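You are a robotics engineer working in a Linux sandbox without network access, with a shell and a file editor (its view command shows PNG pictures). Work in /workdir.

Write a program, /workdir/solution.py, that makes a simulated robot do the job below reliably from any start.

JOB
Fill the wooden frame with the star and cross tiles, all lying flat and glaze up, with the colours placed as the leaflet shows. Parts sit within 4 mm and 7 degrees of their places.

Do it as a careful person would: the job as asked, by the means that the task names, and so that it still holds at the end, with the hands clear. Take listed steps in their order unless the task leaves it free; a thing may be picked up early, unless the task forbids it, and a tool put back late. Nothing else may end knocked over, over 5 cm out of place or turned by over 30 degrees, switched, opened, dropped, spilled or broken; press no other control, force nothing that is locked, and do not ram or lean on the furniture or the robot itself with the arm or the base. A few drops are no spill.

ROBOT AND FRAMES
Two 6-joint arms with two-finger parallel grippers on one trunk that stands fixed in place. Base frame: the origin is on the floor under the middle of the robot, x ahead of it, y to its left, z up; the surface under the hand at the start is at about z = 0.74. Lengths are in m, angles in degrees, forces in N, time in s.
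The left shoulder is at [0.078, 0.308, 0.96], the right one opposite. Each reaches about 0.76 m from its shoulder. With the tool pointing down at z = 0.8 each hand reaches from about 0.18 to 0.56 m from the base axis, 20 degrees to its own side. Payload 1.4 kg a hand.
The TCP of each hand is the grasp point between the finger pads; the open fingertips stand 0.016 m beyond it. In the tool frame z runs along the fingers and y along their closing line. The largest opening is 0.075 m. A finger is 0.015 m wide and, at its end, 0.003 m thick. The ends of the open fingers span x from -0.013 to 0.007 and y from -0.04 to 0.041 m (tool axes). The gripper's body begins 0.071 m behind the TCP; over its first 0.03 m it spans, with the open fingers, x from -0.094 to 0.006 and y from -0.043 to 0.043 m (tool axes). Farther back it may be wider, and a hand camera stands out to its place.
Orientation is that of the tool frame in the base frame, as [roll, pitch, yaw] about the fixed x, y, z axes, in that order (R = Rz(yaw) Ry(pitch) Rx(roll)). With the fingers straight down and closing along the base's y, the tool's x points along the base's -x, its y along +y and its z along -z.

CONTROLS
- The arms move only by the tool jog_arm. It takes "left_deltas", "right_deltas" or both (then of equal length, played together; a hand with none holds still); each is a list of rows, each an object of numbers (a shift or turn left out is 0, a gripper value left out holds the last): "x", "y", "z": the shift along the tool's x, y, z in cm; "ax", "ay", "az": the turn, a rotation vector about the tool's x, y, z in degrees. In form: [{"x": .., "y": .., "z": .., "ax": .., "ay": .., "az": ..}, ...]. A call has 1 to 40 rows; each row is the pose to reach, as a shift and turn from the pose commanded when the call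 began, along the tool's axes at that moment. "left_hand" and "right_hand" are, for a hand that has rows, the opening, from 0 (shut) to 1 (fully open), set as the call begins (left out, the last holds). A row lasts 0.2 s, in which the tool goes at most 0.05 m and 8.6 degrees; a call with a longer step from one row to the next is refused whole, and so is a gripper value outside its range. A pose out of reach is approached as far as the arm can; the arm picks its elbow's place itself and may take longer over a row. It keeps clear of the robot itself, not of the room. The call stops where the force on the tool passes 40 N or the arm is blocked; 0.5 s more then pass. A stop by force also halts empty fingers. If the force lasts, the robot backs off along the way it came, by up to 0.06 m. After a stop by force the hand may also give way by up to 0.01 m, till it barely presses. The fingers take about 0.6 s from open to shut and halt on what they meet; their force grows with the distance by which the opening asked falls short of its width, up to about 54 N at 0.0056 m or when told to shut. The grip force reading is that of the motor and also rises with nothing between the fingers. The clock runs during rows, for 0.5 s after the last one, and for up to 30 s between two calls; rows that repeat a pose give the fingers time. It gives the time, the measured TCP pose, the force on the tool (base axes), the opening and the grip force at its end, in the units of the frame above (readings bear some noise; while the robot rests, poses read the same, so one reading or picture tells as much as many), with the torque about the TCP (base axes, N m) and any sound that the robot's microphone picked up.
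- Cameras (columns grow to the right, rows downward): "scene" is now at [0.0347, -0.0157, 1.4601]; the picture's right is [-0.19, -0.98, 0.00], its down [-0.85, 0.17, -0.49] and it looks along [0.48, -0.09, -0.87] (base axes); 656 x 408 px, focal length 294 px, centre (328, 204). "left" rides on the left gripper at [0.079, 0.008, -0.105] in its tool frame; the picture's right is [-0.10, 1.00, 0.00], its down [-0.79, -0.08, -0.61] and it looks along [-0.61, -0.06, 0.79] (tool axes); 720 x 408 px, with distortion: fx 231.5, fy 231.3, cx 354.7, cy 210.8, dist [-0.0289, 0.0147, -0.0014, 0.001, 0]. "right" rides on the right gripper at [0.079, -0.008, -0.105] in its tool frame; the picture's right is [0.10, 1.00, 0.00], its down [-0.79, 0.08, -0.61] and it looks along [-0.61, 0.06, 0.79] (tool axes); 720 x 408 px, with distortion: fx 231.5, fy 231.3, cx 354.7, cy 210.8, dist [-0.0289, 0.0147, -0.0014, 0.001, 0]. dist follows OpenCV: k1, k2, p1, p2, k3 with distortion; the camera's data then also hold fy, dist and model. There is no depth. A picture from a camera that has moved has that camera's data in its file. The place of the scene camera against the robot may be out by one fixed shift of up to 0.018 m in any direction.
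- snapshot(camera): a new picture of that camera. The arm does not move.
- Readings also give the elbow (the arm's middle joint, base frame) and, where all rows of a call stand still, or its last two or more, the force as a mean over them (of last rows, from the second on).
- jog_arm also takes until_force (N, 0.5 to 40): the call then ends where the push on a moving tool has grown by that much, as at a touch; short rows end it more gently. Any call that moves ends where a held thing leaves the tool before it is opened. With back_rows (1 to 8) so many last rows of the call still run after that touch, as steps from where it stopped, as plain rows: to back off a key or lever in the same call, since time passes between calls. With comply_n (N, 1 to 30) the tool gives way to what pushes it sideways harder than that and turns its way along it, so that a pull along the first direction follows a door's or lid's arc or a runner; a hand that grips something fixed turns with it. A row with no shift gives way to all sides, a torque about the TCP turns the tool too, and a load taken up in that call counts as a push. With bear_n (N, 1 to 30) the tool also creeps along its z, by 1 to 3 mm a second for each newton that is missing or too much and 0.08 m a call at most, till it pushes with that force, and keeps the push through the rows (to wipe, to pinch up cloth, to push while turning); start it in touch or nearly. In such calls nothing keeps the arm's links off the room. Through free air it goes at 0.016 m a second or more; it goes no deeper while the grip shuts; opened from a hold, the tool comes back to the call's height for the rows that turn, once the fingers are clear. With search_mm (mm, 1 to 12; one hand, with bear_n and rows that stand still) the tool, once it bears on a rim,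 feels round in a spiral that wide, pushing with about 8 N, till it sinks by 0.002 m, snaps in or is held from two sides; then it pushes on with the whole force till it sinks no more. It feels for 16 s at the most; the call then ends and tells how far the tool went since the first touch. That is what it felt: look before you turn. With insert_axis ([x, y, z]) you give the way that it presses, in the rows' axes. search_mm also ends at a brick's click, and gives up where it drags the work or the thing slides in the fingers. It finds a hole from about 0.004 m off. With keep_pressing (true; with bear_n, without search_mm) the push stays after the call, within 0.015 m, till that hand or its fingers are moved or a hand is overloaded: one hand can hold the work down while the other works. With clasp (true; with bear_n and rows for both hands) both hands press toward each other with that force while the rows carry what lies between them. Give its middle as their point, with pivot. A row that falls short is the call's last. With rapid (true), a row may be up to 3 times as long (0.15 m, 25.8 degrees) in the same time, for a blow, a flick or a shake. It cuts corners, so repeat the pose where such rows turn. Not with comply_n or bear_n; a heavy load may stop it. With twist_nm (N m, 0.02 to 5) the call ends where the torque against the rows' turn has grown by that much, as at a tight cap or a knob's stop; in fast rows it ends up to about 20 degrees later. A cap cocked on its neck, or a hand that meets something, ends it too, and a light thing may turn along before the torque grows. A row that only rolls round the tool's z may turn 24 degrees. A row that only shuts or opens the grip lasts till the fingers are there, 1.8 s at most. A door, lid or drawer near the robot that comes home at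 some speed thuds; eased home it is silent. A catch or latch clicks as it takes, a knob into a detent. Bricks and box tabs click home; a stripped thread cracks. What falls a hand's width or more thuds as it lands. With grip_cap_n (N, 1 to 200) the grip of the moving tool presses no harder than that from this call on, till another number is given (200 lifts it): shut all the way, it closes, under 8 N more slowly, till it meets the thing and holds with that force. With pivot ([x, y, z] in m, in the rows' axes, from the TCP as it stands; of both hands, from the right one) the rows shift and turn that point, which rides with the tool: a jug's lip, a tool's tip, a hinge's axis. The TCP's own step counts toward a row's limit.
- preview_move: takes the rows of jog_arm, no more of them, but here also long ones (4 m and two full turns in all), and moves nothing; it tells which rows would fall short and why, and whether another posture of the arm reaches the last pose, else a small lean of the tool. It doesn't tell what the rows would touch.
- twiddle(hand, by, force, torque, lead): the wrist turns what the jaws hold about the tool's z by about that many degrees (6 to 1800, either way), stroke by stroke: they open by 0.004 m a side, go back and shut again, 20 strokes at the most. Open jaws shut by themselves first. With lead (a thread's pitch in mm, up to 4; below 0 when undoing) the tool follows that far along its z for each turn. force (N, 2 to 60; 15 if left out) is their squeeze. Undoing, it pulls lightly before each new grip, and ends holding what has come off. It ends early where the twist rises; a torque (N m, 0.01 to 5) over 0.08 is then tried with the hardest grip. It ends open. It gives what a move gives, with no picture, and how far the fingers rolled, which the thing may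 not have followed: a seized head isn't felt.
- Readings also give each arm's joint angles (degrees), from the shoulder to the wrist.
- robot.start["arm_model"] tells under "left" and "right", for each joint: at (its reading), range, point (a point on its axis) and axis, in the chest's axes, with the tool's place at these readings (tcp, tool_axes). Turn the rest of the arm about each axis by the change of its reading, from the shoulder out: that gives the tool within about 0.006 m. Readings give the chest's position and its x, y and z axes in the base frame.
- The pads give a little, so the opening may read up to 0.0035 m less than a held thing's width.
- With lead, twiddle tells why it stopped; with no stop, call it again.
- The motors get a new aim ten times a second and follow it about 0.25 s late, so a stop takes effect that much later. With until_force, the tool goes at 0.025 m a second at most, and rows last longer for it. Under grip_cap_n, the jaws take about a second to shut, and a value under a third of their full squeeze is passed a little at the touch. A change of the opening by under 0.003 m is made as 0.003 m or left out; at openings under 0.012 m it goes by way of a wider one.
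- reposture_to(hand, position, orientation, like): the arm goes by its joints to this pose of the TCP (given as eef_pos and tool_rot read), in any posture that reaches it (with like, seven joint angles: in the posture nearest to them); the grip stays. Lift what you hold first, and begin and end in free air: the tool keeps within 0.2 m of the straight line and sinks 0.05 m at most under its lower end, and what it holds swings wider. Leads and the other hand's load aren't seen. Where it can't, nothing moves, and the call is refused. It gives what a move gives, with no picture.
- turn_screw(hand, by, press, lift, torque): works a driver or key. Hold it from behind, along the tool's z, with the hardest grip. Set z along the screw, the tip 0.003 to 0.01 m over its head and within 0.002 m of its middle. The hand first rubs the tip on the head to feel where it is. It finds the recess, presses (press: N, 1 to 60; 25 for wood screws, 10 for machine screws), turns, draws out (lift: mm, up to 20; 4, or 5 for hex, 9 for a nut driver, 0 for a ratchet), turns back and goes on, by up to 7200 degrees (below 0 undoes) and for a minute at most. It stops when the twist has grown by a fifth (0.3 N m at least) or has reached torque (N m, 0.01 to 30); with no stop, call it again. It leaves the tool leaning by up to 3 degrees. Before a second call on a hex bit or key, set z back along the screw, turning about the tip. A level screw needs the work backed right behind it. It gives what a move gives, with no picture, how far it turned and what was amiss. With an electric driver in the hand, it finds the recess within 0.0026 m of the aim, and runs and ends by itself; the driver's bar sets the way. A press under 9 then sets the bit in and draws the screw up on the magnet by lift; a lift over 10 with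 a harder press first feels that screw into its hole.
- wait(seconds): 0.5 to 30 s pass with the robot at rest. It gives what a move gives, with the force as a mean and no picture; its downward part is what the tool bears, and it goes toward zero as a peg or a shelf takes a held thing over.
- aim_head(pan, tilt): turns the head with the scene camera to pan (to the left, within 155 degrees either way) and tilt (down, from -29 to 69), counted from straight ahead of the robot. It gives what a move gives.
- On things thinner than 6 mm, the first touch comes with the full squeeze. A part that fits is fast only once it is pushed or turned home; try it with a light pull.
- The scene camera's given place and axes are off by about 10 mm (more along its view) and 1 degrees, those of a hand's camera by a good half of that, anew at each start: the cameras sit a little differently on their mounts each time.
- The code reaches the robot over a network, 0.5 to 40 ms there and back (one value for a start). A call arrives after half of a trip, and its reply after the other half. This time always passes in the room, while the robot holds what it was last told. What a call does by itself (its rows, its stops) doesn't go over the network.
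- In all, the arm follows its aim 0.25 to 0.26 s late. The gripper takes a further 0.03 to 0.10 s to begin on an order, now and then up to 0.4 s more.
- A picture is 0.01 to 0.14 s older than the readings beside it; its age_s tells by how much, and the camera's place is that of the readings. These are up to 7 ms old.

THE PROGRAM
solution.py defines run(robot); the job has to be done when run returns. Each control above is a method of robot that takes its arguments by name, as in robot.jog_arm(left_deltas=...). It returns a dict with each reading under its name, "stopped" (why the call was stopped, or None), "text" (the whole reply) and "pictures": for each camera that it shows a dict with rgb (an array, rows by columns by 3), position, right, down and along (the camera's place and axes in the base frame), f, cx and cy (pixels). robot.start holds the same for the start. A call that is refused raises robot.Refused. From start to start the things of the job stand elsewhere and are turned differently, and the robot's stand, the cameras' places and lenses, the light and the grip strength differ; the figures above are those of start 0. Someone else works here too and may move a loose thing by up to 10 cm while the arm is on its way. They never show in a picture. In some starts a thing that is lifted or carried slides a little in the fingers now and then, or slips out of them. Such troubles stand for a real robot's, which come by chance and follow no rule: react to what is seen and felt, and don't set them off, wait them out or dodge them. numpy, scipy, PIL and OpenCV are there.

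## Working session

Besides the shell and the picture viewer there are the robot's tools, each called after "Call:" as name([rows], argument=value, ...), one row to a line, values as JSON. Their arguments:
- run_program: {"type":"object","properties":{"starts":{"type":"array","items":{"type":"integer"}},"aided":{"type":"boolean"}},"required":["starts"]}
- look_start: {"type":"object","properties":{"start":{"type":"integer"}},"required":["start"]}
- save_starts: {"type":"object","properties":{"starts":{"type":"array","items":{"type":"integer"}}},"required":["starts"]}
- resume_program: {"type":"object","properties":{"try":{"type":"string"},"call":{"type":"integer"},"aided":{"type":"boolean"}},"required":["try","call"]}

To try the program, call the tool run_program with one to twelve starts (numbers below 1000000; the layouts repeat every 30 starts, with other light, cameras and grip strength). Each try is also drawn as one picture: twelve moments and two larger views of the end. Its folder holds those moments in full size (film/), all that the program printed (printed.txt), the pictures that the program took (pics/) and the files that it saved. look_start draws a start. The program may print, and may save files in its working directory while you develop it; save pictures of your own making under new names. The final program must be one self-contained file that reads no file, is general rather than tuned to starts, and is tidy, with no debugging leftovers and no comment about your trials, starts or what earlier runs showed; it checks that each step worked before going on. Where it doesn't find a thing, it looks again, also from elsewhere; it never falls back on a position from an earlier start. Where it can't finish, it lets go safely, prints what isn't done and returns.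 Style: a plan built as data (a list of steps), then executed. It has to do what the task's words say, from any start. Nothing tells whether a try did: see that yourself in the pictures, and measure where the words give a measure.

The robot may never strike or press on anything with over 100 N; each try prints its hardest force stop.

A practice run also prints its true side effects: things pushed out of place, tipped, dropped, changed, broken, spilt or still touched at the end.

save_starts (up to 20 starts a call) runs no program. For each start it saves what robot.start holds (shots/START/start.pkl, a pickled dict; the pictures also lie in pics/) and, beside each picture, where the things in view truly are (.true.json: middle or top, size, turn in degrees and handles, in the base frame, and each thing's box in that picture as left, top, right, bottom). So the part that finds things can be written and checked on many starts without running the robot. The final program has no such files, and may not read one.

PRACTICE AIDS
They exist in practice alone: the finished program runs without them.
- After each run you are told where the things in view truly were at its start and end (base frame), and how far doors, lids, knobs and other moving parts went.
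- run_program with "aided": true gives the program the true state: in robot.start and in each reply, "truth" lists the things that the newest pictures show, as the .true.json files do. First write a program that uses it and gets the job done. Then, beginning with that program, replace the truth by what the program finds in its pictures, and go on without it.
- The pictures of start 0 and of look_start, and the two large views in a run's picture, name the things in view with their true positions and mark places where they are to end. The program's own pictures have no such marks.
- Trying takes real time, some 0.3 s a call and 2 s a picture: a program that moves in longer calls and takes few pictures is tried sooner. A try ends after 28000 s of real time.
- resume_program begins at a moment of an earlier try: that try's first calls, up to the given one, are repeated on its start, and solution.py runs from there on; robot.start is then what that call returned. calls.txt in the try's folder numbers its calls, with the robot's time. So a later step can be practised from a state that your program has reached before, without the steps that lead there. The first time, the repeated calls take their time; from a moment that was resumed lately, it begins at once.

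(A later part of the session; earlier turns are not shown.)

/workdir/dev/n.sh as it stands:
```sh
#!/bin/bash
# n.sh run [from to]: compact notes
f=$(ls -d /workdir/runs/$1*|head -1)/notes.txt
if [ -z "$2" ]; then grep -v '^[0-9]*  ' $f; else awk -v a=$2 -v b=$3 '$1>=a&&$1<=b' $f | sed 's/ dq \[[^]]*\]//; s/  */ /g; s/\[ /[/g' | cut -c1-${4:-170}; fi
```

Call:
run_program(starts=[24,23,5,7,10,13], aided=true)

```text
start 24: the program ran to its end; ended at 871 s after 591 calls; force stops 0; side effects: none; picture: runs/024_start24/film.png
truly, at the start (base frame, m): tile frame middle [0.616, -0.014, 0.757], turned -96.0 degrees; blue star tile middle [0.471, 0.18, 0.754], turned -85.0 degrees; yellow star tile middle [0.548, 0.276, 0.754], turned -59.0 degrees; cross tile middle [0.648, 0.238, 0.754], turned -65.0 degrees; yellow star tile middle [0.463, 0.268, 0.754], turned -46.0 degrees; white star tile middle [0.556, 0.188, 0.754], turned -33.0 degrees; white star tile middle [0.54, 0.364, 0.754], turned -72.0 degrees; blue star tile middle [0.456, 0.356, 0.754], turned -20.0 degrees; half cross tile middle [0.49, -0.264, 0.754], turned -83.0 degrees; cross tile middle [0.656, -0.3, 0.754], turned -98.0 degrees; half cross tile middle [0.497, -0.444, 0.754], turned -96.0 degrees; half cross tile middle [0.493, -0.35, 0.754], turned -18.0 degrees; half cross tile middle [0.548, -0.438, 0.754], turned 87.0 degrees; half cross tile middle [0.555, -0.354, 0.754], turned 102.0 degrees; half cross tile middle [0.556, -0.269, 0.754], turned 177.0 degrees; yellow t-shirt middle [0.451, -0.659, 0.773], its own corners (two of the hem, then the upper outer ends) [[0.387, -0.654, 0.741], [0.425, -0.664, 0.741], [0.476, -0.752, 0.741], [0.401, -0.58,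 0.741]], the middle of its top edge [0.548, -0.675, 0.741], 22% lying open
truly, at the end (base frame, m): tile frame middle [0.34, -0.025, 0.757], turned -100.0 degrees; blue star tile middle [0.319, 0.044, 0.766], turned -100.0 degrees; yellow star tile middle [0.296, -0.083, 0.766], turned -100.0 degrees; cross tile middle [0.334, -0.057, 0.766], turned 170.0 degrees; yellow star tile middle [0.383, 0.033, 0.766], turned -100.0 degrees; white star tile middle [0.308, -0.021, 0.766], turned -56.0 degrees; white star tile middle [0.371, -0.032, 0.766], turned -100.0 degrees; blue star tile middle [0.361, -0.094, 0.766], turned -56.0 degrees; half cross tile middle [0.324, -0.104, 0.766], turned -9.0 degrees; cross tile middle [0.345, 0.007, 0.766], turned -100.0 degrees; half cross tile middle [0.382, -0.066, 0.766], turned 80.0 degrees; half cross tile middle [0.393, -0.003, 0.766], turned 80.0 degrees; half cross tile middle [0.286, -0.049, 0.766], turned -100.0 degrees; half cross tile middle [0.297, 0.015, 0.766], turned -100.0 degrees; half cross tile middle [0.353, 0.053, 0.766], turned 170.0 degrees; yellow t-shirt middle [0.451, -0.659, 0.773], its own corners (two of the hem, then the upper outer ends) [[0.387, -0.654, 0.741], [0.425, -0.664, 0.741], [0.476, -0.752, 0.741], [0.401, -0.58, 0.741]], the middle of its top edge [0.548, -0.675, 0.741], 22% lying open
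Setback in pull_frame(): the frame is not in the hand
Setback in lay('cross', 'teal', 0, -1, 0): things have changed about the tile

start 23: the program ran to its end; ended at 599 s after 355 calls; force stops 0; side effects: none; picture: runs/024_start23/film.png
truly, at the start (base frame, m): tile frame middle [0.494, -0.015, 0.757], turned -82.0 degrees; blue star tile middle [0.411, 0.185, 0.754], turned -85.0 degrees; yellow star tile middle [0.488, 0.28, 0.754], turned -59.0 degrees; cross tile middle [0.588, 0.242, 0.754], turned -65.0 degrees; yellow star tile middle [0.404, 0.273, 0.754], turned -46.0 degrees; white star tile middle [0.496, 0.192, 0.754], turned -33.0 degrees; white star tile middle [0.481, 0.368, 0.754], turned -72.0 degrees; blue star tile middle [0.396, 0.361, 0.754], turned -20.0 degrees; half cross tile middle [0.397, -0.234, 0.754], turned -92.0 degrees; cross tile middle [0.554, -0.298, 0.754], turned -107.0 degrees; half cross tile middle [0.374, -0.413, 0.754], turned -105.0 degrees; half cross tile middle [0.386, -0.319, 0.754], turned -27.0 degrees; half cross tile middle [0.425, -0.416, 0.754], turned 78.0 degrees; half cross tile middle [0.446, -0.334, 0.754], turned 93.0 degrees; half cross tile middle [0.461, -0.25, 0.754], turned 168.0 degrees; yellow t-shirt middle [0.351, -0.659, 0.773], its own corners (two of the hem, then the upper outer ends) [[0.287, -0.654, 0.741], [0.325, -0.664, 0.741], [0.376, -0.752, 0.741], [0.301, -0.58, 0.741]], the middle of its top edge [0.448, -0.675, 0.741], 22% lying open
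truly, at the end (base frame, m): tile frame middle [0.341, 0.006, 0.757], turned -97.0 degrees; blue star tile middle [0.411, 0.185, 0.754], turned -85.0 degrees; yellow star tile middle [0.488, 0.28, 0.754], turned -59.0 degrees; cross tile middle [0.588, 0.242, 0.754], turned -65.0 degrees; yellow star tile middle [0.38, 0.066, 0.766], turned -52.0 degrees; white star tile middle [0.496, 0.192, 0.754], turned -33.0 degrees; white star tile middle [0.373, 0.001, 0.766], turned -97.0 degrees; blue star tile middle [0.363, -0.062, 0.766], turned -50.0 degrees; half cross tile middle [0.329, -0.075, 0.771], turned -6.0 degrees; cross tile middle [0.554, -0.298, 0.754], turned -107.0 degrees; half cross tile middle [0.385, -0.033, 0.766], turned 83.0 degrees; half cross tile middle [0.393, 0.03, 0.766], turned 83.0 degrees; half cross tile middle [0.425, -0.416, 0.754], turned 78.0 degrees; half cross tile middle [0.446, -0.334, 0.754], turned 93.0 degrees; half cross tile middle [0.35, 0.085, 0.766], turned 172.0 degrees; yellow t-shirt middle [0.351, -0.659, 0.773], its own corners (two of the hem, then the upper outer ends) [[0.287, -0.654, 0.741], [0.325, -0.664, 0.741], [0.376, -0.752, 0.741], [0.301, -0.58, 0.741]], the middle of its top edge [0.448, -0.675, 0.741], 22% lying open
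Setback in lay('half', 'teal', 0, -3, 90): the tile does not lie flat
Setback in lay('half', 'teal', 0, -3, 90): things have changed about the tile
Setback in lay('half', 'teal', 0, -3, 90): things have changed about the tile
Setback in lay('half', 'teal', 0, -3, 90): things have changed about the tile
Not done: stopped at lay('half', 'teal', 0, -3, 90); tiles not laid: [('half', 'teal', 0, -3, 90), ('cross', 'teal', 0, 1, 0), ('cross', 'teal', 0, -1, 0), ('star', 'blue', -1, 2, 0), ('star', 'white', -1, 0, 0), ('star', 'yellow', -1, -2, 0), ('half', 'teal', -2, 1, 0), ('half', 'teal', -2, -1, 0)]

start 5: the program ran to its end; ended at 754 s after 502 calls; force stops 0; side effects: none; picture: runs/024_start5/film.png
truly, at the start (base frame, m): tile frame middle [0.469, -0.033, 0.757], turned -122.0 degrees; blue star tile middle [0.407, 0.202, 0.754], turned -89.0 degrees; yellow star tile middle [0.49, 0.292, 0.754], turned -63.0 degrees; cross tile middle [0.587, 0.248, 0.754], turned -69.0 degrees; yellow star tile middle [0.405, 0.29, 0.754], turned -50.0 degrees; white star tile middle [0.492, 0.204, 0.754], turned -37.0 degrees; white star tile middle [0.488, 0.381, 0.754], turned -76.0 degrees; blue star tile middle [0.403, 0.379, 0.754], turned -24.0 degrees; half cross tile middle [0.377, -0.271, 0.754], turned -82.0 degrees; cross tile middle [0.544, -0.304, 0.754], turned -97.0 degrees; half cross tile middle [0.388, -0.451, 0.754], turned -95.0 degrees; half cross tile middle [0.382, -0.357, 0.754], turned -17.0 degrees; half cross tile middle [0.439, -0.444, 0.754], turned 88.0 degrees; half cross tile middle [0.444, -0.36, 0.754], turned 103.0 degrees; half cross tile middle [0.443, -0.275, 0.754], turned 178.0 degrees; left tile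 tray middle [0.538, 0.293, 0.747], turned -89.0 degrees
truly, at the end (base frame, m): tile frame middle [0.308, 0.0, 0.757], turned -101.0 degrees; blue star tile middle [0.329, -0.069, 0.766], turned -101.0 degrees; yellow star tile middle [0.266, -0.057, 0.766], turned -145.0 degrees; cross tile middle [0.303, -0.032, 0.766], turned -101.0 degrees; yellow star tile middle [0.352, 0.057, 0.766], turned -100.0 degrees; white star tile middle [0.34, -0.006, 0.766], turned -57.0 degrees; white star tile middle [0.277, 0.005, 0.766], turned -100.0 degrees; blue star tile middle [0.288, 0.069, 0.766], turned -55.0 degrees; half cross tile middle [0.295, -0.079, 0.766], turned -10.0 degrees; cross tile middle [0.314, 0.031, 0.766], turned -11.0 degrees; half cross tile middle [0.35, -0.041, 0.766], turned 80.0 degrees; half cross tile middle [0.362, 0.022, 0.766], turned 79.0 degrees; half cross tile middle [0.256, -0.023, 0.766], turned -101.0 degrees; half cross tile middle [0.267, 0.04, 0.766], turned -100.0 degrees; half cross tile middle [0.322, 0.078, 0.766], turned 170.0 degrees; yellow t-shirt middle [0.351, -0.659, 0.773], its own corners (two of the hem, then the upper outer ends) [[0.287, -0.654, 0.741], [0.325, -0.664, 0.741], [0.376, -0.752, 0.741], [0.301, -0.58, 0.741]], the middle of its top edge [0.448, -0.675, 0.741], 22% lying open
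Setback in lay('half', 'teal', 0, -3, 90): the place cannot be looked at

start 7: the program ran to its end; ended at 566 s after 369 calls; force stops 0; side effects: none; picture: runs/024_start7/film.png
truly, at the start (base frame, m): tile frame middle [0.58, -0.155, 0.757], turned -76.0 degrees; blue star tile middle [0.479, 0.096, 0.754], turned -93.0 degrees; yellow star tile middle [0.568, 0.18, 0.754], turned -67.0 degrees; cross tile middle [0.662, 0.129, 0.754], turned -73.0 degrees; yellow star tile middle [0.483, 0.184, 0.754], turned -54.0 degrees; white star tile middle [0.564, 0.092, 0.754], turned -41.0 degrees; white star tile middle [0.572, 0.268, 0.754], turned -80.0 degrees; blue star tile middle [0.487, 0.273, 0.754], turned -28.0 degrees; half cross tile middle [0.492, -0.369, 0.754], turned -90.0 degrees; cross tile middle [0.652, -0.426, 0.754], turned -105.0 degrees; half cross tile middle [0.477, -0.549, 0.754], turned -103.0 degrees; half cross tile middle [0.485, -0.455, 0.754], turned -25.0 degrees; half cross tile middle [0.528, -0.549, 0.754], turned 80.0 degrees; half cross tile middle [0.546, -0.466, 0.754], turned 95.0 degrees; right tile tray middle [0.606, -0.469, 0.747], turned -95.0 degrees; left tile tray middle [0.616, 0.178, 0.747], turned -93.0 degrees
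truly, at the end (base frame, m): tile frame middle [0.294, -0.054, 0.757], turned -98.0 degrees; blue star tile middle [0.479, 0.096, 0.754], turned -93.0 degrees; yellow star tile middle [0.568, 0.18, 0.754], turned -67.0 degrees; cross tile middle [0.662, 0.129, 0.754], turned -73.0 degrees; yellow star tile middle [0.336, 0.003, 0.766], turned -54.0 degrees; white star tile middle [0.564, 0.092, 0.754], turned -41.0 degrees; white star tile middle [0.326, -0.06, 0.766], turned -98.0 degrees; blue star tile middle [0.317, -0.122, 0.766], turned -54.0 degrees; half cross tile middle [0.337, -0.094, 0.766], turned 81.0 degrees; cross tile middle [0.297, -0.022, 0.766], turned -10.0 degrees; half cross tile middle [0.282, -0.133, 0.766], turned -8.0 degrees; half cross tile middle [0.346, -0.031, 0.766], turned 82.0 degrees; half cross tile middle [0.528, -0.549, 0.754], turned 80.0 degrees; half cross tile middle [0.546, -0.466, 0.754], turned 95.0 degrees; half cross tile middle [0.304, 0.025, 0.766], turned 171.0 degrees; right tile tray middle [0.606, -0.469, 0.747], turned -95.0 degrees
Setback in lay('star', 'white', 1, 0, 0): things have changed about the tile
Setback in lay('cross', 'teal', 0, -1, 0): the tile cannot be taken to its slot
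Setback in lay('cross', 'teal', 0, -1, 0): the tile cannot be taken to its slot
Setback in lay('cross', 'teal', 0, -1, 0): the tile cannot be taken to its slot
Setback in lay('cross', 'teal', 0, -1, 0): the arm was stopped on its way
Not done: stopped at lay('cross', 'teal', 0, -1, 0); tiles not laid: [('cross', 'teal', 0, -1, 0), ('star', 'blue', -1, 2, 0), ('star', 'white', -1, 0, 0), ('star', 'yellow', -1, -2, 0), ('half', 'teal', -2, 1, 0), ('half', 'teal', -2, -1, 0)]

start 10: the program ran to its end; ended at 771 s after 514 calls; force stops 0; side effects: none; picture: runs/024_start10/film.png
truly, at the start (base frame, m): tile frame middle [0.493, 0.004, 0.757], turned -82.0 degrees; blue star tile middle [0.382, 0.218, 0.754], turned -91.0 degrees; yellow star tile middle [0.469, 0.305, 0.754], turned -65.0 degrees; cross tile middle [0.564, 0.257, 0.754], turned -71.0 degrees; yellow star tile middle [0.384, 0.306, 0.754], turned -52.0 degrees; white star tile middle [0.467, 0.216, 0.754], turned -39.0 degrees; white star tile middle [0.47, 0.393, 0.754], turned -78.0 degrees; blue star tile middle [0.385, 0.394, 0.754], turned -26.0 degrees; half cross tile middle [0.377, -0.238, 0.754], turned -83.0 degrees; cross tile middle [0.542, -0.277, 0.754], turned -98.0 degrees; half cross tile middle [0.382, -0.418, 0.754], turned -96.0 degrees; half cross tile middle [0.379, -0.324, 0.754], turned -18.0 degrees; half cross tile middle [0.433, -0.413, 0.754], turned 87.0 degrees; half cross tile middle [0.441, -0.329, 0.754], turned 102.0 degrees; half cross tile middle [0.443, -0.244, 0.754], turned 177.0 degrees; right tile tray middle [0.502, -0.325, 0.747], turned -88.0 degrees
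truly, at the end (base frame, m): tile frame middle [0.333, -0.005, 0.757], turned -96.0 degrees; blue star tile middle [0.357, -0.072, 0.766], turned -96.0 degrees; yellow star tile middle [0.294, -0.065, 0.766], turned -141.0 degrees; cross tile middle [0.329, -0.037, 0.766], turned -96.0 degrees; yellow star tile middle [0.372, 0.055, 0.766], turned -97.0 degrees; white star tile middle [0.365, -0.008, 0.766], turned -51.0 degrees; white star tile middle [0.302, -0.002, 0.766], turned -142.0 degrees; blue star tile middle [0.309, 0.061, 0.766], turned -52.0 degrees; half cross tile middle [0.324, -0.085, 0.766], turned -7.0 degrees; cross tile middle [0.336, 0.026, 0.766], turned -6.0 degrees; half cross tile middle [0.377, -0.042, 0.766], turned 83.0 degrees; half cross tile middle [0.384, 0.021, 0.766], turned 83.0 degrees; half cross tile middle [0.282, -0.032, 0.766], turned -96.0 degrees; half cross tile middle [0.29, 0.031, 0.766], turned -97.0 degrees; half cross tile middle [0.342, 0.074, 0.766], turned 173.0 degrees; yellow t-shirt middle [0.351, -0.609, 0.773], its own corners (two of the hem, then the upper outer ends) [[0.287, -0.604, 0.741], [0.325, -0.614, 0.741], [0.376, -0.702, 0.741], [0.301, -0.53, 0.741]], the middle of its top edge [0.448, -0.625, 0.741], 22% lying open

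start 13: the program ran to its end; ended at 646 s after 399 calls; force stops 0; side effects: none; picture: runs/024_start13/film.png
truly, at the start (base frame, m): tile frame middle [0.515, 0.045, 0.757], turned -108.0 degrees; blue star tile middle [0.37, 0.322, 0.754], turned -96.0 degrees; yellow star tile middle [0.464, 0.4, 0.754], turned -70.0 degrees; cross tile middle [0.555, 0.343, 0.754], turned -76.0 degrees; yellow star tile middle [0.38, 0.409, 0.754], turned -57.0 degrees; white star tile middle [0.455, 0.312, 0.754], turned -44.0 degrees; white star tile middle [0.474, 0.488, 0.754], turned -83.0 degrees; blue star tile middle [0.39, 0.497, 0.754], turned -31.0 degrees; half cross tile middle [0.391, -0.173, 0.754], turned -83.0 degrees; cross tile middle [0.556, -0.211, 0.754], turned -98.0 degrees; half cross tile middle [0.396, -0.353, 0.754], turned -96.0 degrees; half cross tile middle [0.393, -0.258, 0.754], turned -18.0 degrees; half cross tile middle [0.448, -0.348, 0.754], turned 87.0 degrees; half cross tile middle [0.455, -0.263, 0.754], turned 102.0 degrees; half cross tile middle [0.457, -0.178, 0.754], turned 177.0 degrees; right tile tray middle [0.516, -0.258, 0.747], turned -88.0 degrees
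truly, at the end (base frame, m): tile frame middle [0.328, 0.037, 0.757], turned -97.0 degrees; blue star tile middle [0.353, -0.03, 0.766], turned -141.0 degrees; yellow star tile middle [0.465, 0.4, 0.754], turned -70.0 degrees; cross tile middle [0.555, 0.343, 0.754], turned -76.0 degrees; yellow star tile middle [0.368, 0.097, 0.766], turned -98.0 degrees; white star tile middle [0.36, 0.033, 0.766], turned -97.0 degrees; white star tile middle [0.474, 0.488, 0.754], turned -83.0 degrees; blue star tile middle [0.39, 0.497, 0.754], turned -31.0 degrees; half cross tile middle [0.319, -0.042, 0.766], turned -7.0 degrees; cross tile middle [0.556, -0.211, 0.754], turned -98.0 degrees; half cross tile middle [0.372, -0.001, 0.766], turned 83.0 degrees; half cross tile middle [0.38, 0.062, 0.766], turned 83.0 degrees; half cross tile middle [0.448, -0.348, 0.754], turned 87.0 degrees; half cross tile middle [0.455, -0.263, 0.754], turned 102.0 degrees; half cross tile middle [0.336, 0.117, 0.766], turned 173.0 degrees; yellow t-shirt middle [0.351, -0.559, 0.773], its own corners (two of the hem, then the upper outer ends) [[0.287, -0.554, 0.741], [0.325, -0.564, 0.741], [0.376, -0.652, 0.741], [0.301, -0.48, 0.741]], the middle of its top edge [0.448, -0.575, 0.741], 22% lying open
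Setback in lay('half', 'teal', 0, -3, 90): the tile does not lie flat
Setback in lay('half', 'teal', 0, -3, 90): the fingers did not get down to their place
Setback in lay('half', 'teal', 0, -3, 90): the fingers did not get down to their place
Setback in lay('half', 'teal', 0, -3, 90): the fingers did not get down to their place
Not done: stopped at lay('half', 'teal', 0, -3, 90); tiles not laid: [('half', 'teal', 0, -3, 90), ('cross', 'teal', 0, 1, 0), ('cross', 'teal', 0, -1, 0), ('star', 'blue', -1, 2, 0), ('star', 'white', -1, 0, 0), ('star', 'yellow', -1, -2, 0), ('half', 'teal', -2, 1, 0), ('half', 'teal', -2, -1, 0)]
```

```bash
cd /workdir; dev/n.sh 024_start23 | cut -c1-200 | sed 's/  */ /g' | tail -32
```

```text
234 PICK left star blue (395 344 761.4 23.5) tilt 5 w 55 op 75 cost 0.1 q [ 10 34 110 30 91 8]
247 INSERT (32 -64 0.0 0.0) aside [-2.0 -0.3] q [-50 59 60 56 88 -19]
257 SEAT lowest 7.5 snug [1.1 0.0]
265 MEASURE star (32 -64 0.0 0.0) [-1.4 -1.1 0.0 0.0 0.0 2.3] T[-2.0 -0.6 -0.5 0.0] sc 0.53 0.59
265 ROUTE 1.3
265 PICK right half teal (363 -249 760.8 -4.8) tilt 0 w 18 op 38 cost 0.7 q [ 9 42 95 44 89 12]
278 INSERT (0 -96 0.0 90.0) aside [-2.5 0.2] q [ 43 42 95 48 88 -40]
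284 SEAT lowest 9.2 snug [-0.8 -0.8]
290 MEASURE half (0 -96 0.0 90.0) [ 0.2 3.1 11.5 -7.4 16.6 -3.2] T[-1.5 2.0 4.5 21.0] sc 0.49 0.65
292 MEASURE half (0 -96 0.0 90.0) [ 1.1 3.7 13.2 2.9 22.5 1.5] T[-1.5 2.0 4.5 21.0] sc 0.45 0.62
292 PRESS
301 MEASURE half (0 -96 0.0 90.0) [ 0.7 1.8 11.0 -2.2 17.7 -0.0] T[-1.5 2.0 4.5 20.0] sc 0.51 0.71
301 PRESS
309 MEASURE half (0 -96 0.0 90.0) [ 1.3 1.7 10.3 -3.1 17.0 -0.7] T[-1.5 2.0 4.5 20.0] sc 0.52 0.72
309 PRESS
317 MEASURE half (0 -96 0.0 90.0) [ 1.1 2.2 11.3 -4.9 17.0 -1.2] T[-1.5 2.0 4.5 20.0] sc 0.51 0.69
317 PRESS
324 TROUBLE in check the tile does not lie flat sc 0.55
330 ROUTE 1.6
330 PICK right half teal (387 -6 788.7 171.3) tilt 0 w 31 op 51 cost 0.8 q [ 47 58 61 62 90 -34]
332 TROUBLE in approach things have changed about the tile sc 0.55
336 ROUTE 2.2
336 PICK right half teal (318 -111 778.9 82.6) tilt 10 w 31 op 51 cost 0.3 q [ 33 36 102 40 86 40]
338 TROUBLE in approach things have changed about the tile sc 0.45
345 SURVEY (326 -10 775.0 -6.8)
345 WORK PLACE (340 -10 775.0 -8.0)
345 ROUTE inf
347 SURVEY (327 -9 775.0 -6.8)
347 DETOUR 7.2
347 PICK left half teal (345 68 785.6 -98.9) tilt 20 w 31 op 51 cost 0.4 q [-40 25 117 19 80 -31]
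350 TROUBLE in approach things have changed about the tile sc 0.67
END real time 612 clock 599.5 calls 355
```

```bash
cd /workdir; dev/n.sh 024_start13 | cut -c1-200 | sed 's/  */ /g' | tail -28; echo; dev/n.sh 024_start7 | cut -c1-200 | sed 's/  */ /g' | grep -v spot | tail -24
```

```text
224 SEAT lowest 7.6 snug [1.1 0.0]
230 MEASURE star (32 -64 0.0 0.0) [ 1.1 -0.4 0.0 0.0 0.0 -0.1] T[ 1.0 -0.2 -0.5 0.0] sc 0.63 0.73
230 ROUTE 1.4
230 PICK right half teal (391 -184 760.1 8.4) tilt 5 w 18 op 38 cost 0.6 q [20 42 96 41 92 11]
243 INSERT (0 -96 0.0 90.0) aside [-1.3 0.2] q [ 46 43 92 46 89 -39]
251 SEAT lowest 8.9 snug [-0.8 -0.8]
257 MEASURE half (0 -96 0.0 90.0) [-0.5 1.2 10.1 1.8 21.9 -0.4] T[-3.4 1.8 4.5 22.0] sc 0.28 0.75
259 MEASURE half (0 -96 0.0 90.0) [-4.3 6.4 20.2 0.8 6.5 -2.0] T[-3.4 1.8 4.5 22.0] sc 0.32 0.58
259 PRESS
268 MEASURE half (0 -96 0.0 90.0) [-2.2 0.4 5.9 -4.0 -0.6 -0.9] T[-0.1 -0.8 -0.5 0.0] sc 0.57 0.73
268 PRESS
276 MEASURE half (0 -96 0.0 90.0) [-2.2 0.2 6.2 -3.0 -0.4 -0.6] T[-0.1 -0.8 -0.5 0.0] sc 0.60 0.74
276 PRESS
284 MEASURE half (0 -96 0.0 90.0) [-2.4 0.6 6.8 -3.5 -0.1 -1.1] T[-0.1 -0.8 -0.5 0.0] sc 0.60 0.76
284 PRESS
291 TROUBLE in check the tile does not lie flat sc 0.65
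299 ROUTE 1.6
299 PICK right half teal (330 -64 782.3 84.6) tilt 0 w 18 op 38 cost 0.9 q [ 49 42 92 49 91 -37]
328 TROUBLE in steer the fingers did not get down to their place sc 0.64
332 ROUTE 2.8
332 PICK right half teal (389 -4 793.8 179.2) tilt 10 w 31 op 51 cost 0.4 q [ 42 45 82 47 73 -46]
359 TROUBLE in steer the fingers did not get down to their place sc 0.66
366 SURVEY (340 37 775.0 -7.5)
366 WORK PLACE (340 17 775.0 -8.0)
366 ROUTE 1.6
366 PICK right half teal (339 -75 784.5 84.0) tilt 5 w 18 op 38 cost 0.7 q [ 50 39 98 42 96 -34]
394 TROUBLE in steer the fingers did not get down to their place sc 0.62
END real time 689 clock 645.8 calls 399

347 DETOUR inf
347 ROUTE inf
349 SURVEY (305 -69 775.0 -7.9)
349 DETOUR inf
349 ROUTE inf
351 SURVEY (305 -69 775.0 -7.9)
351 DETOUR inf
351 ROUTE inf
353 SURVEY (305 -69 775.0 -7.9)
353 DETOUR inf
353 ROUTE inf
355 SURVEY (305 -69 775.0 -7.9)
355 DETOUR inf
355 ROUTE inf
357 SURVEY (306 -69 775.0 -7.9)
357 DETOUR inf
357 ROUTE inf
359 SURVEY (305 -69 775.0 -7.9)
359 DETOUR inf
361 SURVEY (305 -69 775.0 -7.9)
361 WORK PLACE (340 1 775.0 -8.0)
363 !!! None ["left hand out of reach, approached as far as the arm can: row 23 (row 23: the arm would meet the robot's body; short by 0.005 m and 1.0 degrees)"]
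364 TROUBLE in travel the arm was stopped on its way sc 0.62
END real time 570 clock 566.1 calls 369
```

```bash
cd /workdir; dev/n.sh 024_start7 1 70 | grep -v move | cut -c1-150; echo; dev/n.sh 024_start5 1 60 | grep -v move | cut -c1-150 | grep -v spot
```

```text
6 SURVEY (595 -168 775.0 14.5)
12 CALIBRATE left True [1.4 1.1 3.0 -0.1 0.3 0.5] sc 0.84
13 frame (595 -168 775.0 10.8) b(2 -2) sc 0.62 seen 0.88 
20 CALIBRATE right True [-4.4 1.0 -2.8 0.4 -0.1 -0.3] sc 0.84
21 frame (595 -168 775.0 10.9) b(8 1) sc 0.64 seen 0.93 
24 SURVEY (595 -168 775.0 14.5)
24 WORK PLACE (340 -28 775.0 -8.0)
27 frame (595 -168 775.0 10.9) b(12 1) sc 0.76 seen 0.75 
29 frame (595 -168 775.0 10.8) b(12 1) sc 0.75 seen 0.65 
31 frame (595 -168 775.0 10.8) b(13 2) sc 0.74 seen 0.53 
33 frame (595 -168 775.0 10.9) b(13 2) sc 0.75 seen 0.42 
35 frame (589 -166 775.0 9.5) b(13 2) sc 0.77 seen 0.48 
37 frame (506 -159 775.0 -2.4) b(13 2) sc 0.80 seen 0.50 
39 frame (420 -133 775.0 -7.9) b(13 2) sc 0.68 seen 0.42 
41 frame (363 -110 775.0 -9.9) b(13 2) sc 0.63 seen 0.40 
43 frame (310 -65 775.0 -12.1) b(13 2) sc 0.59 seen 0.39 
45 frame (306 -51 775.0 -11.5) b(13 2) sc 0.61 seen 0.39 
51 frame (310 -44 775.0 -10.4) b(13 2) sc 0.66 seen 0.67 
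55 spot 7 sw(578 84 763.2 1.1) sw(597 260 762.2 7.2) sb(496 92 759.3 38.9) su(504 182 760.0 33.2) sb(515 272 758.2 13.7) sy(590 173 760.2 19.9) ct(686
59 spot 13 ht(475 -568 762.3 -14.6) ct(671 -454 761.4 72.7) ht(576 -392 764.2 -101.5) ht(561 -579 760.9 168.5) ht(579 -490 761.2 -176.9) ht(497 -492 7
63 spot 13 sw(582 90 764.2 0.4) sw(601 266 765.1 7.0) sy(594 178 762.4 19.7) su(509 187 761.0 32.9) sb(520 277 760.4 14.1) sb(500 98 759.6 38.9) ct(69
67 spot 13 ht(474 -564 763.1 -14.5) ht(582 -388 756.4 -101.3) ht(496 -490 757.0 63.1) ct(678 -452 754.8 74.8) ht(563 -579 756.3 168.8) ht(582 -489 756

6 SURVEY (501 -36 775.0 -32.3)
12 CALIBRATE left True [-5.6 7.3 1.6 0.1 -0.1 -0.0] sc 0.89
13 frame (501 -36 775.0 -31.3) b(7 -4) sc 0.68 seen 0.95 
20 CALIBRATE right True [-1.7 1.7 -5.9 0.3 0.5 -0.5] sc 0.86
21 frame (501 -36 775.0 -30.8) b(40 -13) sc 0.65 seen 0.87 
24 SURVEY (503 -35 775.0 -32.2)
24 WORK PLACE (340 5 775.0 -8.0)
27 frame (501 -36 775.0 -31.0) b(40 -13) sc 0.68 seen 0.71 
29 frame (501 -36 775.0 -31.0) b(41 -14) sc 0.69 seen 0.66 
31 frame (501 -36 775.0 -31.1) b(40 -14) sc 0.68 seen 0.51 
33 frame (501 -36 775.0 -31.1) b(40 -14) sc 0.69 seen 0.40 
35 frame (497 -32 775.0 -28.8) b(40 -14) sc 0.71 seen 0.52 
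37 frame (464 -17 775.0 -15.3) b(40 -14) sc 0.73 seen 0.55 
39 frame (410 -14 775.0 -6.6) b(40 -14) sc 0.71 seen 0.52 
41 frame (361 -15 775.0 -6.7) b(40 -14) sc 0.67 seen 0.43 
42 !!! None ["right hand out of reach, approached as far as the arm can: row 1 (row 1: the arm would meet the robot's body; short by 0.015 m and 1.0 d
44 frame (355 -19 775.0 -6.7) b(40 -14) sc 0.65 seen 0.40 
46 frame (351 -20 775.0 -8.4) b(40 -14) sc 0.67 seen 0.42 
52 frame (340 -14 775.0 -9.8) b(40 -14) sc 0.65 seen 0.77 
```

```bash
cd /workdir; dev/n.sh 024_start23 266 292 190; echo; dev/n.sh 024_start13 240 258 190
```

```text
269 spot 8 ht(362 -252 760.2 -4.4) ht(438 -355 768.5 -178.3) sy(487 260 759.5 29.5) sw(494 164 763.4 9.6) ct(538 -323 756.7 70.3) ht(414 -435 754.3 166.3) ct(595 217 760.0 23.5) sb(409 162 7
270 move r 8 want [-0.6 7.0 2.5 -7.9 0.5 -0.6] err [0.0 0.0 0.2 -0.2 0.0 0.2] rtz [-0.7 0.4 -0.7] bias [-0.0 -0.0 -0.1 0.1 -0.0 -0.1]
271 tile (362 -252 761.2 -4.1) sc 0.62 seen 1.00 OFF [0.8 1.5 6.2 -0.1 0.0 -0.3]
272 move r 3 want [0.0 1.0 0.0 -0.6 0.3 -0.3] err [0.0 0.4 -0.0 0.1 0.2 -0.0] rtz [-1.5 -0.3 -2.0] bias [-0.0 -0.2 -0.1 0.1 -0.1 -0.1]
273 tile (362 -252 761.3 -3.9) sc 0.62 seen 0.93 OFF [-1.9 -1.3 -1.8 -0.7 0.9 -0.2]
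274 move r 3 want [0.0 -0.4 0.0 -0.2 -0.4 -0.2] err [-0.0 -0.1 0.1 -0.0 -0.1 -0.3] rtz [-0.2 -0.1 0.3] bias [-0.0 -0.2 -0.1 0.1 -0.0 0.1]
275 tile (362 -251 761.5 -4.7) sc 0.56 seen 0.95 OFF [-0.3 -0.8 -0.3 -0.2 0.5 1.1]
277 held [0.4 0.8 0.3 0.1 -0.2 -0.6] sc 0.55 seen 0.80 op 16.6 
278 INSERT (0 -96 0.0 90.0) aside [-2.5 0.2] q [43 42 95 48 88 -40]
280 held [0.0 0.5 0.3 -0.4 -1.1 0.2] sc 0.65 seen 0.80 op 16.6 
280 frame (331 -16 775.0 -9.1) b(-10 -4) sc 0.60 seen 0.56 OFF [0.5 -0.2 37.7 1.9 0.1 0.1] miss 0.6 T[-1.1 -0.9 40.5 2.0]
281 move r 8 want [0.9 0.1 3.4 -4.8 1.4 1.0] err [-0.1 0.2 -0.2 0.3 -0.2 -0.1] rtz [-0.5 -0.2 -0.1] bias [0.1 -0.2 0.0 -0.1 0.1 0.1]
282 held [0.2 0.6 0.3 -0.3 -1.1 -0.0] sc 0.65 seen 0.80 op 16.6 
282 frame (331 -16 775.0 -9.2) b(-9 -3) sc 0.61 seen 0.53 OFF [0.2 2.3 23.9 0.8 0.2 -0.1] miss 2.5 T[-1.5 2.0 26.5 2.0]
283 move r 3 want [0.2 2.5 0.0 -1.7 0.4 0.2] err [0.2 -0.2 0.2 -0.1 0.2 0.3] rtz [-0.4 0.6 0.7] bias [0.1 -0.2 0.0 -0.1 0.1 0.1]
284 held [0.1 0.8 0.3 -0.1 -1.6 -0.3] sc 0.63 seen 0.80 op 16.6 
284 frame (331 -16 775.0 -9.3) b(-8 -4) sc 0.59 seen 0.47 OFF [0.2 2.3 8.4 1.3 0.5 -0.3] miss 2.6 T[-1.5 2.0 11.5 1.0]
284 SEAT lowest 9.2 snug [-0.8 -0.8]
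285 move r 3 want [0.0 0.0 0.0 -0.3 0.9 -0.2] err [-0.0 -0.1 0.2 0.1 -0.2 0.0] rtz [-1.3 0.4 0.1] bias [0.1 -0.2 0.0 -0.1 0.1 0.1]
286 held [0.1 0.7 0.3 -0.1 -1.5 -0.3] sc 0.63 seen 0.80 op 16.6 
286 frame (331 -16 775.0 -9.4) b(-9 -4) sc 0.61 seen 0.48 OFF [-0.7 0.4 8.5 0.9 0.8 -0.0] miss 1.1 T[-2.2 -0.1 11.5 0.0]
290 frame (331 -16 775.0 -9.5) b(-10 -4) sc 0.63 seen 0.83 
290 MEASURE half (0 -96 0.0 90.0) [0.2 3.1 11.5 -7.4 16.6 -3.2] T[-1.5 2.0 4.5 21.0] sc 0.49 0.65
292 frame (331 -16 775.0 -8.1) b(-12 -2) sc 0.60 seen 0.90 
292 MEASURE half (0 -96 0.0 90.0) [1.1 3.7 13.2 2.9 22.5 1.5] T[-1.5 2.0 4.5 21.0] sc 0.45 0.62
292 PRESS

240 tile (375 -182 759.8 8.3) sc 0.69 seen 0.98 OFF [1.4 -0.0 1.1 -0.0 1.0 0.3]
242 held [-0.5 0.4 -1.8 0.3 -1.3 -0.3] sc 0.69 seen 0.85 op 16.6 
243 INSERT (0 -96 0.0 90.0) aside [-1.3 0.2] q [46 43 92 46 89 -39]
245 held [-0.9 0.4 -1.8 -0.0 -1.1 0.5] sc 0.75 seen 0.85 op 16.6 
245 frame (343 28 775.0 -6.5) b(17 -5) sc 0.65 seen 0.57 OFF [1.3 -14.1 36.9 0.3 1.4 0.1] miss 14.0 T[-1.4 -15.1 40.5 1.0]
246 move r 8 want [1.4 -1.7 5.9 -5.5 -0.6 1.5] err [0.1 0.2 -0.2 0.5 -0.0 0.0] rtz [-1.4 0.7 -0.6] bias [-0.1 -0.2 0.3 -0.2 0.0 0.0]
247 held [-2.5 0.0 0.5 -0.0 -0.7 0.6] sc 0.83 seen 0.84 op 16.6 SLID
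247 frame (343 28 775.0 -6.8) b(18 -3) sc 0.63 seen 0.56 OFF [-2.0 0.8 25.9 0.7 1.1 0.4] miss 2.6 T[-2.3 0.9 27.5 1.0]
248 move r 3 want [0.0 0.8 0.0 -1.1 -0.2 0.4] err [-0.1 0.2 -0.2 0.1 -0.0 0.0] rtz [0.2 -0.6 -0.5] bias [-0.1 -0.3 0.6 -0.2 0.1 0.0]
249 held [-2.5 0.1 0.5 -0.0 -0.9 0.6] sc 0.76 seen 0.84 op 16.6 
249 frame (343 28 775.0 -6.9) b(17 -3) sc 0.64 seen 0.54 OFF [0.5 0.6 20.2 0.8 0.6 0.0] miss 0.8 T[-0.3 1.2 21.5 0.0]
250 move r 3 want [0.2 1.8 0.0 -1.3 0.3 0.2] err [0.2 0.0 -0.0 -0.0 -0.1 0.1] rtz [0.5 1.3 -0.0] bias [-0.1 -0.3 0.6 -0.2 0.1 0.0]
251 held [-2.5 -0.0 0.6 0.1 -1.0 0.6] sc 0.76 seen 0.84 op 16.6 
251 frame (343 28 775.0 -6.8) b(18 -4) sc 0.65 seen 0.49 OFF [0.3 0.6 8.0 1.3 0.8 -0.0] miss 0.9 T[-0.3 1.2 9.5 1.0]
251 SEAT lowest 8.9 snug [-0.8 -0.8]
252 move r 3 want [0.0 -0.1 0.0 0.0 0.6 -0.0] err [-0.1 -0.0 0.1 -0.1 -0.0 -0.0] rtz [-0.3 -0.4 -0.3] bias [-0.1 -0.3 0.6 -0.2 0.1 0.0]
253 held [-2.5 -0.1 0.6 0.0 -0.9 0.5] sc 0.78 seen 0.85 op 16.6 
253 frame (343 28 775.0 -6.8) b(18 -3) sc 0.65 seen 0.48 OFF [-1.3 -0.4 8.5 0.8 1.1 -0.1] miss 1.7 T[-2.2 -0.1 9.5 1.0]
257 frame (343 28 775.0 -6.9) b(17 -4) sc 0.66 seen 0.86 
257 MEASURE half (0 -96 0.0 90.0) [-0.5 1.2 10.1 1.8 21.9 -0.4] T[-3.4 1.8 4.5 22.0] sc 0.28 0.75
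```

```bash
cd /workdir; cat dev/ov.py | head -70; rm -f dev/a.png; HIDE=frame python3 dev/ov.py 024_start13 3 4 auto 257 268 276
```

```text
# ov.py run cols scale box|auto|all|tile n...
exec(open('/workdir/dev/lib.py').read())
L,F,P=runlog(sys.argv[1]);ims=[];mode=sys.argv[4]
COL={'frame':(0,0,255),'tile':(255,0,255),'held':(255,0,255),'laid':(0,255,255),'bad':(255,255,0)}
for n in map(int,sys.argv[5:]):
    n=min(k for k in P if k>=n);v=load(P[n]);v.image=255*(v.image/255)**.8
    items=[(f['edges'].astype(float),f['pose'],COL[f['kind']]) for f in F if f['n']==n and f['kind'] not in os.environ.get('HIDE','')]
    if mode=='tile' and items:
        f=[f for f in F if f['n']==n];f=([x for x in f if x['kind']!='frame'] or f)[0];c=v.project(apply(f['pose'],f['edges'][:,:3].astype(float))).mean(0);box=np.maximum(np.r_[c-[95,80],c+[95,70]],0)
    else: box=None if mode=='all' or (not items and mode in('auto','tile')) else 'auto' if mode=='auto' else tuple(map(int,mode.split(',')))
    ims.append(label(overlay(v,items,float(sys.argv[3]),box,'scene' not in P[n]),str(n)))
sheet(ims,'/workdir/dev/a.png',int(sys.argv[2]))
```

View /workdir/dev/a.png

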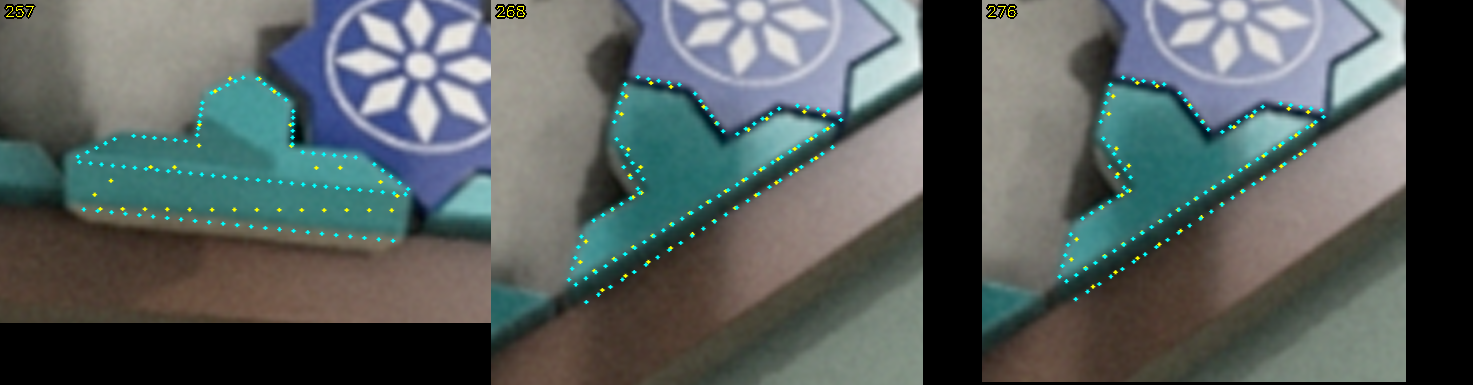

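```bash
cd /workdir; grep -h -c "not in the hand" runs/*/notes.txt | tr '\n' ' '; echo; grep "not in the hand\|!!! text" runs/*/notes.txt | cut -c1-170; grep -c SLID runs/02*/notes.txt | tr '\n' ' '; dev/n.sh 024_start23 292 301 190; rm -f dev/a.png; HIDE=frame,laid python3 dev/ov.py 024_start23 3 2 200,100,520,330 290 292 294 296 298 301
```

```text
0 0 0 0 1 0 0 0 0 0 0 0 0 0 0 0 0 0 0 4 0 0 0 0 1 0 0 
runs/010_start1/notes.txt:70 TROUBLE in see_held the tile is not in the hand
runs/014_start1/notes.txt:44 !!! text ['stopped in row 3 (right hand): the held thing left the tool; the commanded pose is now the measured one']
runs/022_start23/notes.txt:171 !!! text ['stopped in row 8 (left hand): the held thing left the tool; the commanded pose is now the measured one']
runs/022_start4/notes.txt:35 !!! text ['stopped in row 5 (left hand): the held thing left the tool; the commanded pose is now the measured one']
runs/023_start24/notes.txt:33 !!! text ['stopped in row 8 (right hand): the held thing left the tool; the commanded pose is now the measured one']
runs/023_start24/notes.txt:54 !!! text ['stopped in row 4 (right hand): the held thing left the tool; the commanded pose is now the measured one']
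runs/023_start24/notes.txt:395 TROUBLE in see_held the tile is not in the hand sc 0.68
runs/023_start24/notes.txt:461 TROUBLE in see_held the tile is not in the hand sc 0.70
runs/023_start24/notes.txt:477 TROUBLE in see_held the tile is not in the hand sc 0.69
runs/023_start24/notes.txt:508 TROUBLE in see_held the tile is not in the hand sc 0.70
runs/023_start4/notes.txt:37 !!! text ['stopped in row 5 (left hand): the held thing left the tool; the commanded pose is now the measured one']
runs/024_start24/notes.txt:40 !!! text ['stopped in row 7 (right hand): the held thing left the tool; the commanded pose is now the measured one']
runs/024_start24/notes.txt:41 TROUBLE in drag the frame is not in the hand sc 0.64
runs/020_start1/notes.txt:3 runs/021_start1/notes.txt:0 runs/022_start23/notes.txt:1 runs/022_start4/notes.txt:0 runs/023_start17/notes.txt:0 runs/023_start24/notes.txt:1 runs/023_start4/notes.txt:0 runs/024_start10/notes.txt:0 runs/024_start13/notes.txt:1 runs/024_start23/notes.txt:0 runs/024_start24/notes.txt:1 runs/024_start5/notes.txt:0 runs/024_start7/notes.txt:0 292 frame (331 -16 775.0 -8.1) b(-12 -2) sc 0.60 seen 0.90 
292 MEASURE half (0 -96 0.0 90.0) [1.1 3.7 13.2 2.9 22.5 1.5] T[-1.5 2.0 4.5 21.0] sc 0.45 0.62
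292 PRESS
294 frame (331 -16 775.0 -7.6) b(-11 -6) sc 0.58 seen 0.65 
295 move r 3 want [0.8 2.0 0.0 -2.3 0.0 -0.0] err [0.0 0.1 -0.2 -0.2 0.1 0.0] rtz [1.7 0.1 -0.5] bias [-0.0 -0.1 0.4 0.1 0.0 0.0]
296 frame (331 -16 775.0 -7.7) b(-11 -6) sc 0.56 seen 0.64 
298 move r 3 want [-0.0 1.5 2.1 -3.9 0.1 0.1] err [0.1 -1.7 -0.6 2.3 0.4 0.0] rtz [-0.8 -0.2 14.0] bias [-0.0 -0.1 0.4 0.1 0.0 0.0]
301 frame (331 -16 775.0 -7.7) b(-12 -5) sc 0.67 seen 0.86 
301 MEASURE half (0 -96 0.0 90.0) [0.7 1.8 11.0 -2.2 17.7 -0.0] T[-1.5 2.0 4.5 20.0] sc 0.51 0.71
301 PRESS
```

View /workdir/dev/a.png

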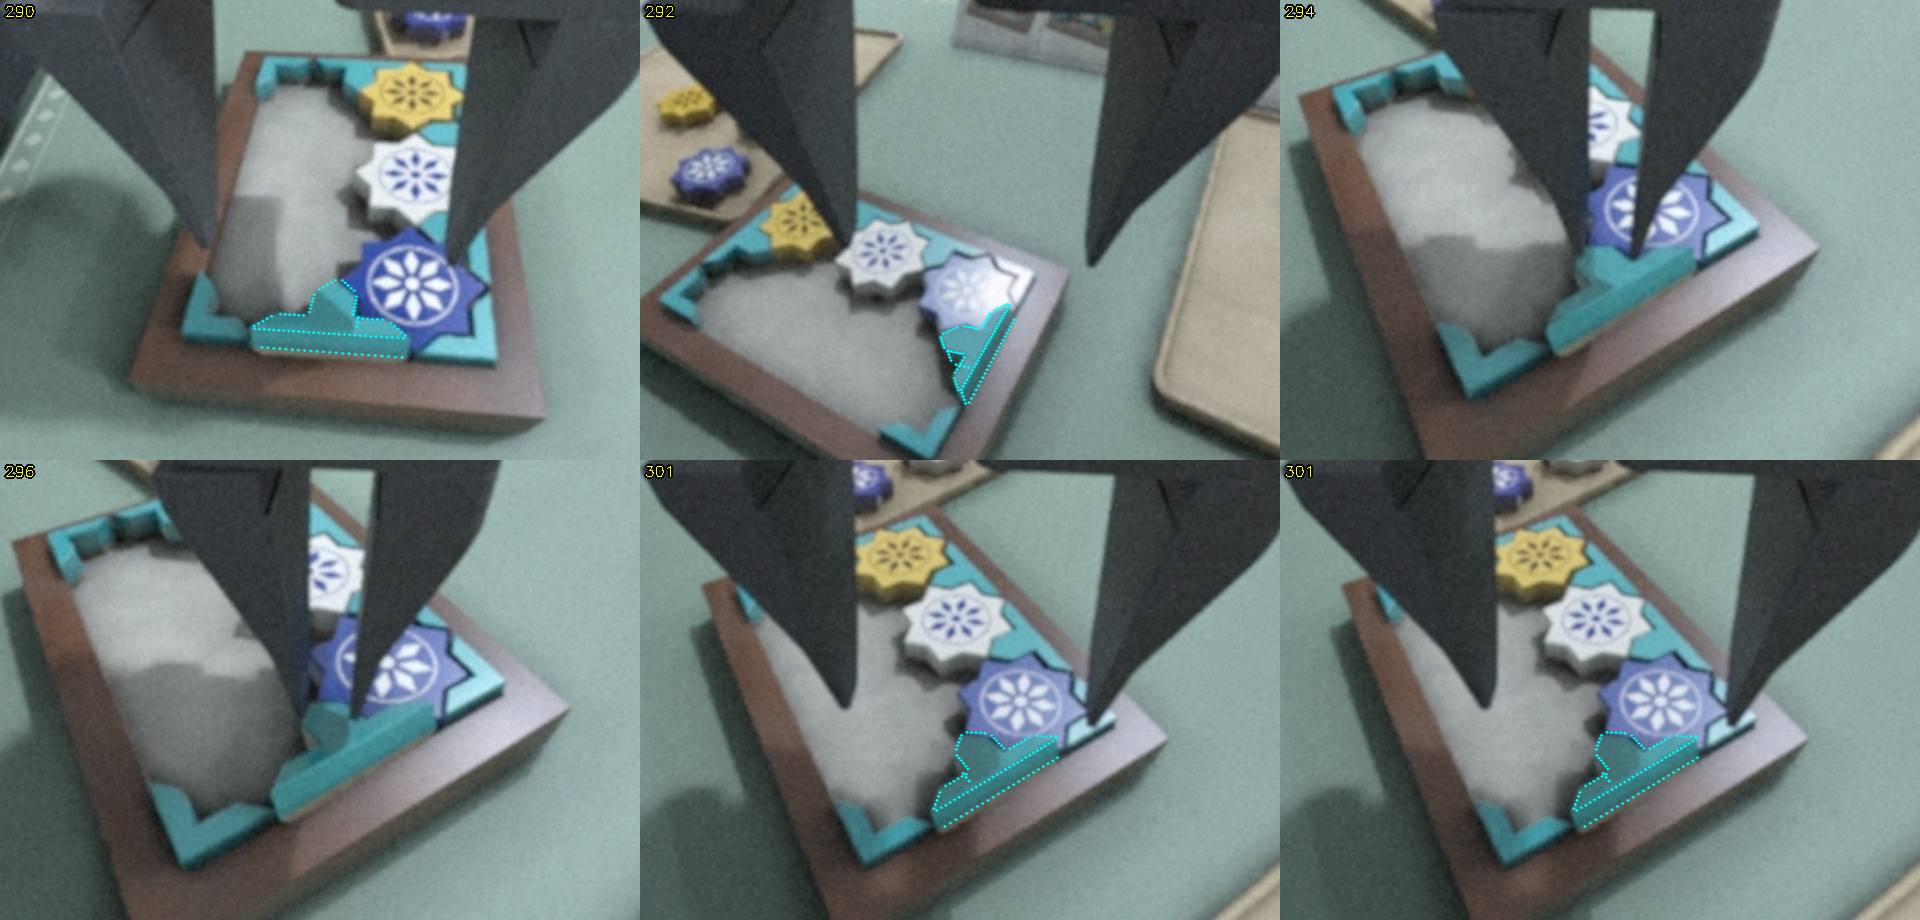

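```bash
cd /workdir; cat dev/lib.py | head -40; cat dev/an15.py; dev/n.sh 024_start7 24 52 220 | grep move
```

```text
import json,glob,pickle,sys,os,time
def src(*names):
    return '\n'.join(open('/workdir/src/'+f).read() for f in sorted(os.listdir('/workdir/src')) if f.endswith('.py') and (not names or f[0] in names))
exec(src(*os.environ.get('PARTS','')))
np.set_printoptions(precision=2,suppress=True,linewidth=200)
def load(f):
    d=json.load(open(f.replace('.png','.json')));d['rgb']=cv2.imread(f)[:,:,::-1].copy();return View(d)
def overlay(v,items,sc=2,box=None,flip=True):
    im=cv2.resize(v.image[:,:,::-1].astype(np.uint8),None,fx=sc,fy=sc,interpolation=cv2.INTER_CUBIC);allp=[]
    for edges,pose,col in items:
        px=v.project(apply(pose,edges[:,:3]));ok=v.shows(px[None])[0];allp.append(px)
        for p,o in zip(px,ok):
            cv2.circle(im,tuple(((p+.5)*sc*16-8).astype(int).tolist()),int(6*sc) if o else 6,col if o else (128,128,128),-1,cv2.LINE_AA,4)
    if isinstance(box,str):
        a=np.vstack(allp);box=np.r_[np.maximum(a.min(0)-20,0),a.max(0)+20]
    if box is not None:
        b=(np.array(box)*sc).astype(int);im=im[b[1]:b[3],b[0]:b[2]]
    return im[::-1,::-1].copy() if flip else im
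def label(im,t): cv2.putText(im,t,(4,16),0,.5,(0,0,0),3);cv2.putText(im,t,(4,16),0,.5,(0,255,255),1);return im
def sheet(ims,f,cols=2):
    h=max(i.shape[0] for i in ims);w=max(i.shape[1] for i in ims)
    ims=[np.pad(i,((0,h-i.shape[0]),(0,w-i.shape[1]),(0,0))) for i in ims]
    while len(ims)%cols: ims.append(np.zeros_like(ims[0]))
    cv2.imwrite(f,np.vstack([np.hstack(ims[i:i+cols]) for i in range(0,len(ims),cols)]))
def runlog(run):
    run=glob.glob(f'/workdir/runs/{run}*')[0];L,F=pickle.load(open(run+'/log.pkl','rb'))
    files=[f for f in sorted(glob.glob(run+'/pics/*.png'),key=lambda f:int(f.split('/')[-1].split('_')[0])) if not f.split('/')[-1].startswith('000_')]
    ns=[n for n,l in enumerate(L) if l[0]=='snapshot']
    return L,F,dict(zip(ns,files))
exec(open('/workdir/dev/lib.py').read())
L,F,P=runlog(sys.argv[1]);side=sys.argv[2]
for n in range(int(sys.argv[3]),int(sys.argv[4])+1):
    name,kw,d=L[n]
    if name=='snapshot':
        for f in F:
            if f['n']==n and f['kind']=='frame':
                t=inv(f['pose'])@inv(f['cam']);print('     tip in frame',apply(t,FINGERTIP)*1e3,'axis',t[:3,2],'yax',t[:3,1])
        continue
    fr=[t for t in d.get('truth',[]) or [] if t['name']=='tile frame']
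    print(n,name[:3],len(kw.get(side+'_deltas',[])),np.round(d[side+'_eef_pos'],4).tolist(),d[side+'_opening'],d[side+'_grasp_force'],d[side+'_ft_force'],(fr[0]['centre'],fr[0]['yaw'],fr[0].get('tilt')) if fr else '')
28 move r 8 want [0.6 0.7 6.9 -8.2 0.4 0.5] err [0.0 0.3 -0.4 0.4 0.1 0.1] rtz [-0.9 0.1 -0.9] bias [-0.0 -0.2 0.2 -0.2 -0.0 -0.0]
30 move r 8 want [0.0 2.8 0.0 -2.4 0.2 -0.1] err [-0.1 -0.0 0.1 -0.2 -0.0 -0.0] rtz [-0.0 -0.9 -0.3] bias [-0.0 -0.1 0.2 -0.1 -0.0 -0.0]
47 move r 8 want [0.0 0.0 0.0 0.0 0.0 0.0] err [-0.1 0.1 0.0 0.5 -0.0 0.9] rtz [-2.5 0.3 0.2] bias [-0.0 -0.1 0.2 -0.1 -0.0 -0.0]
```

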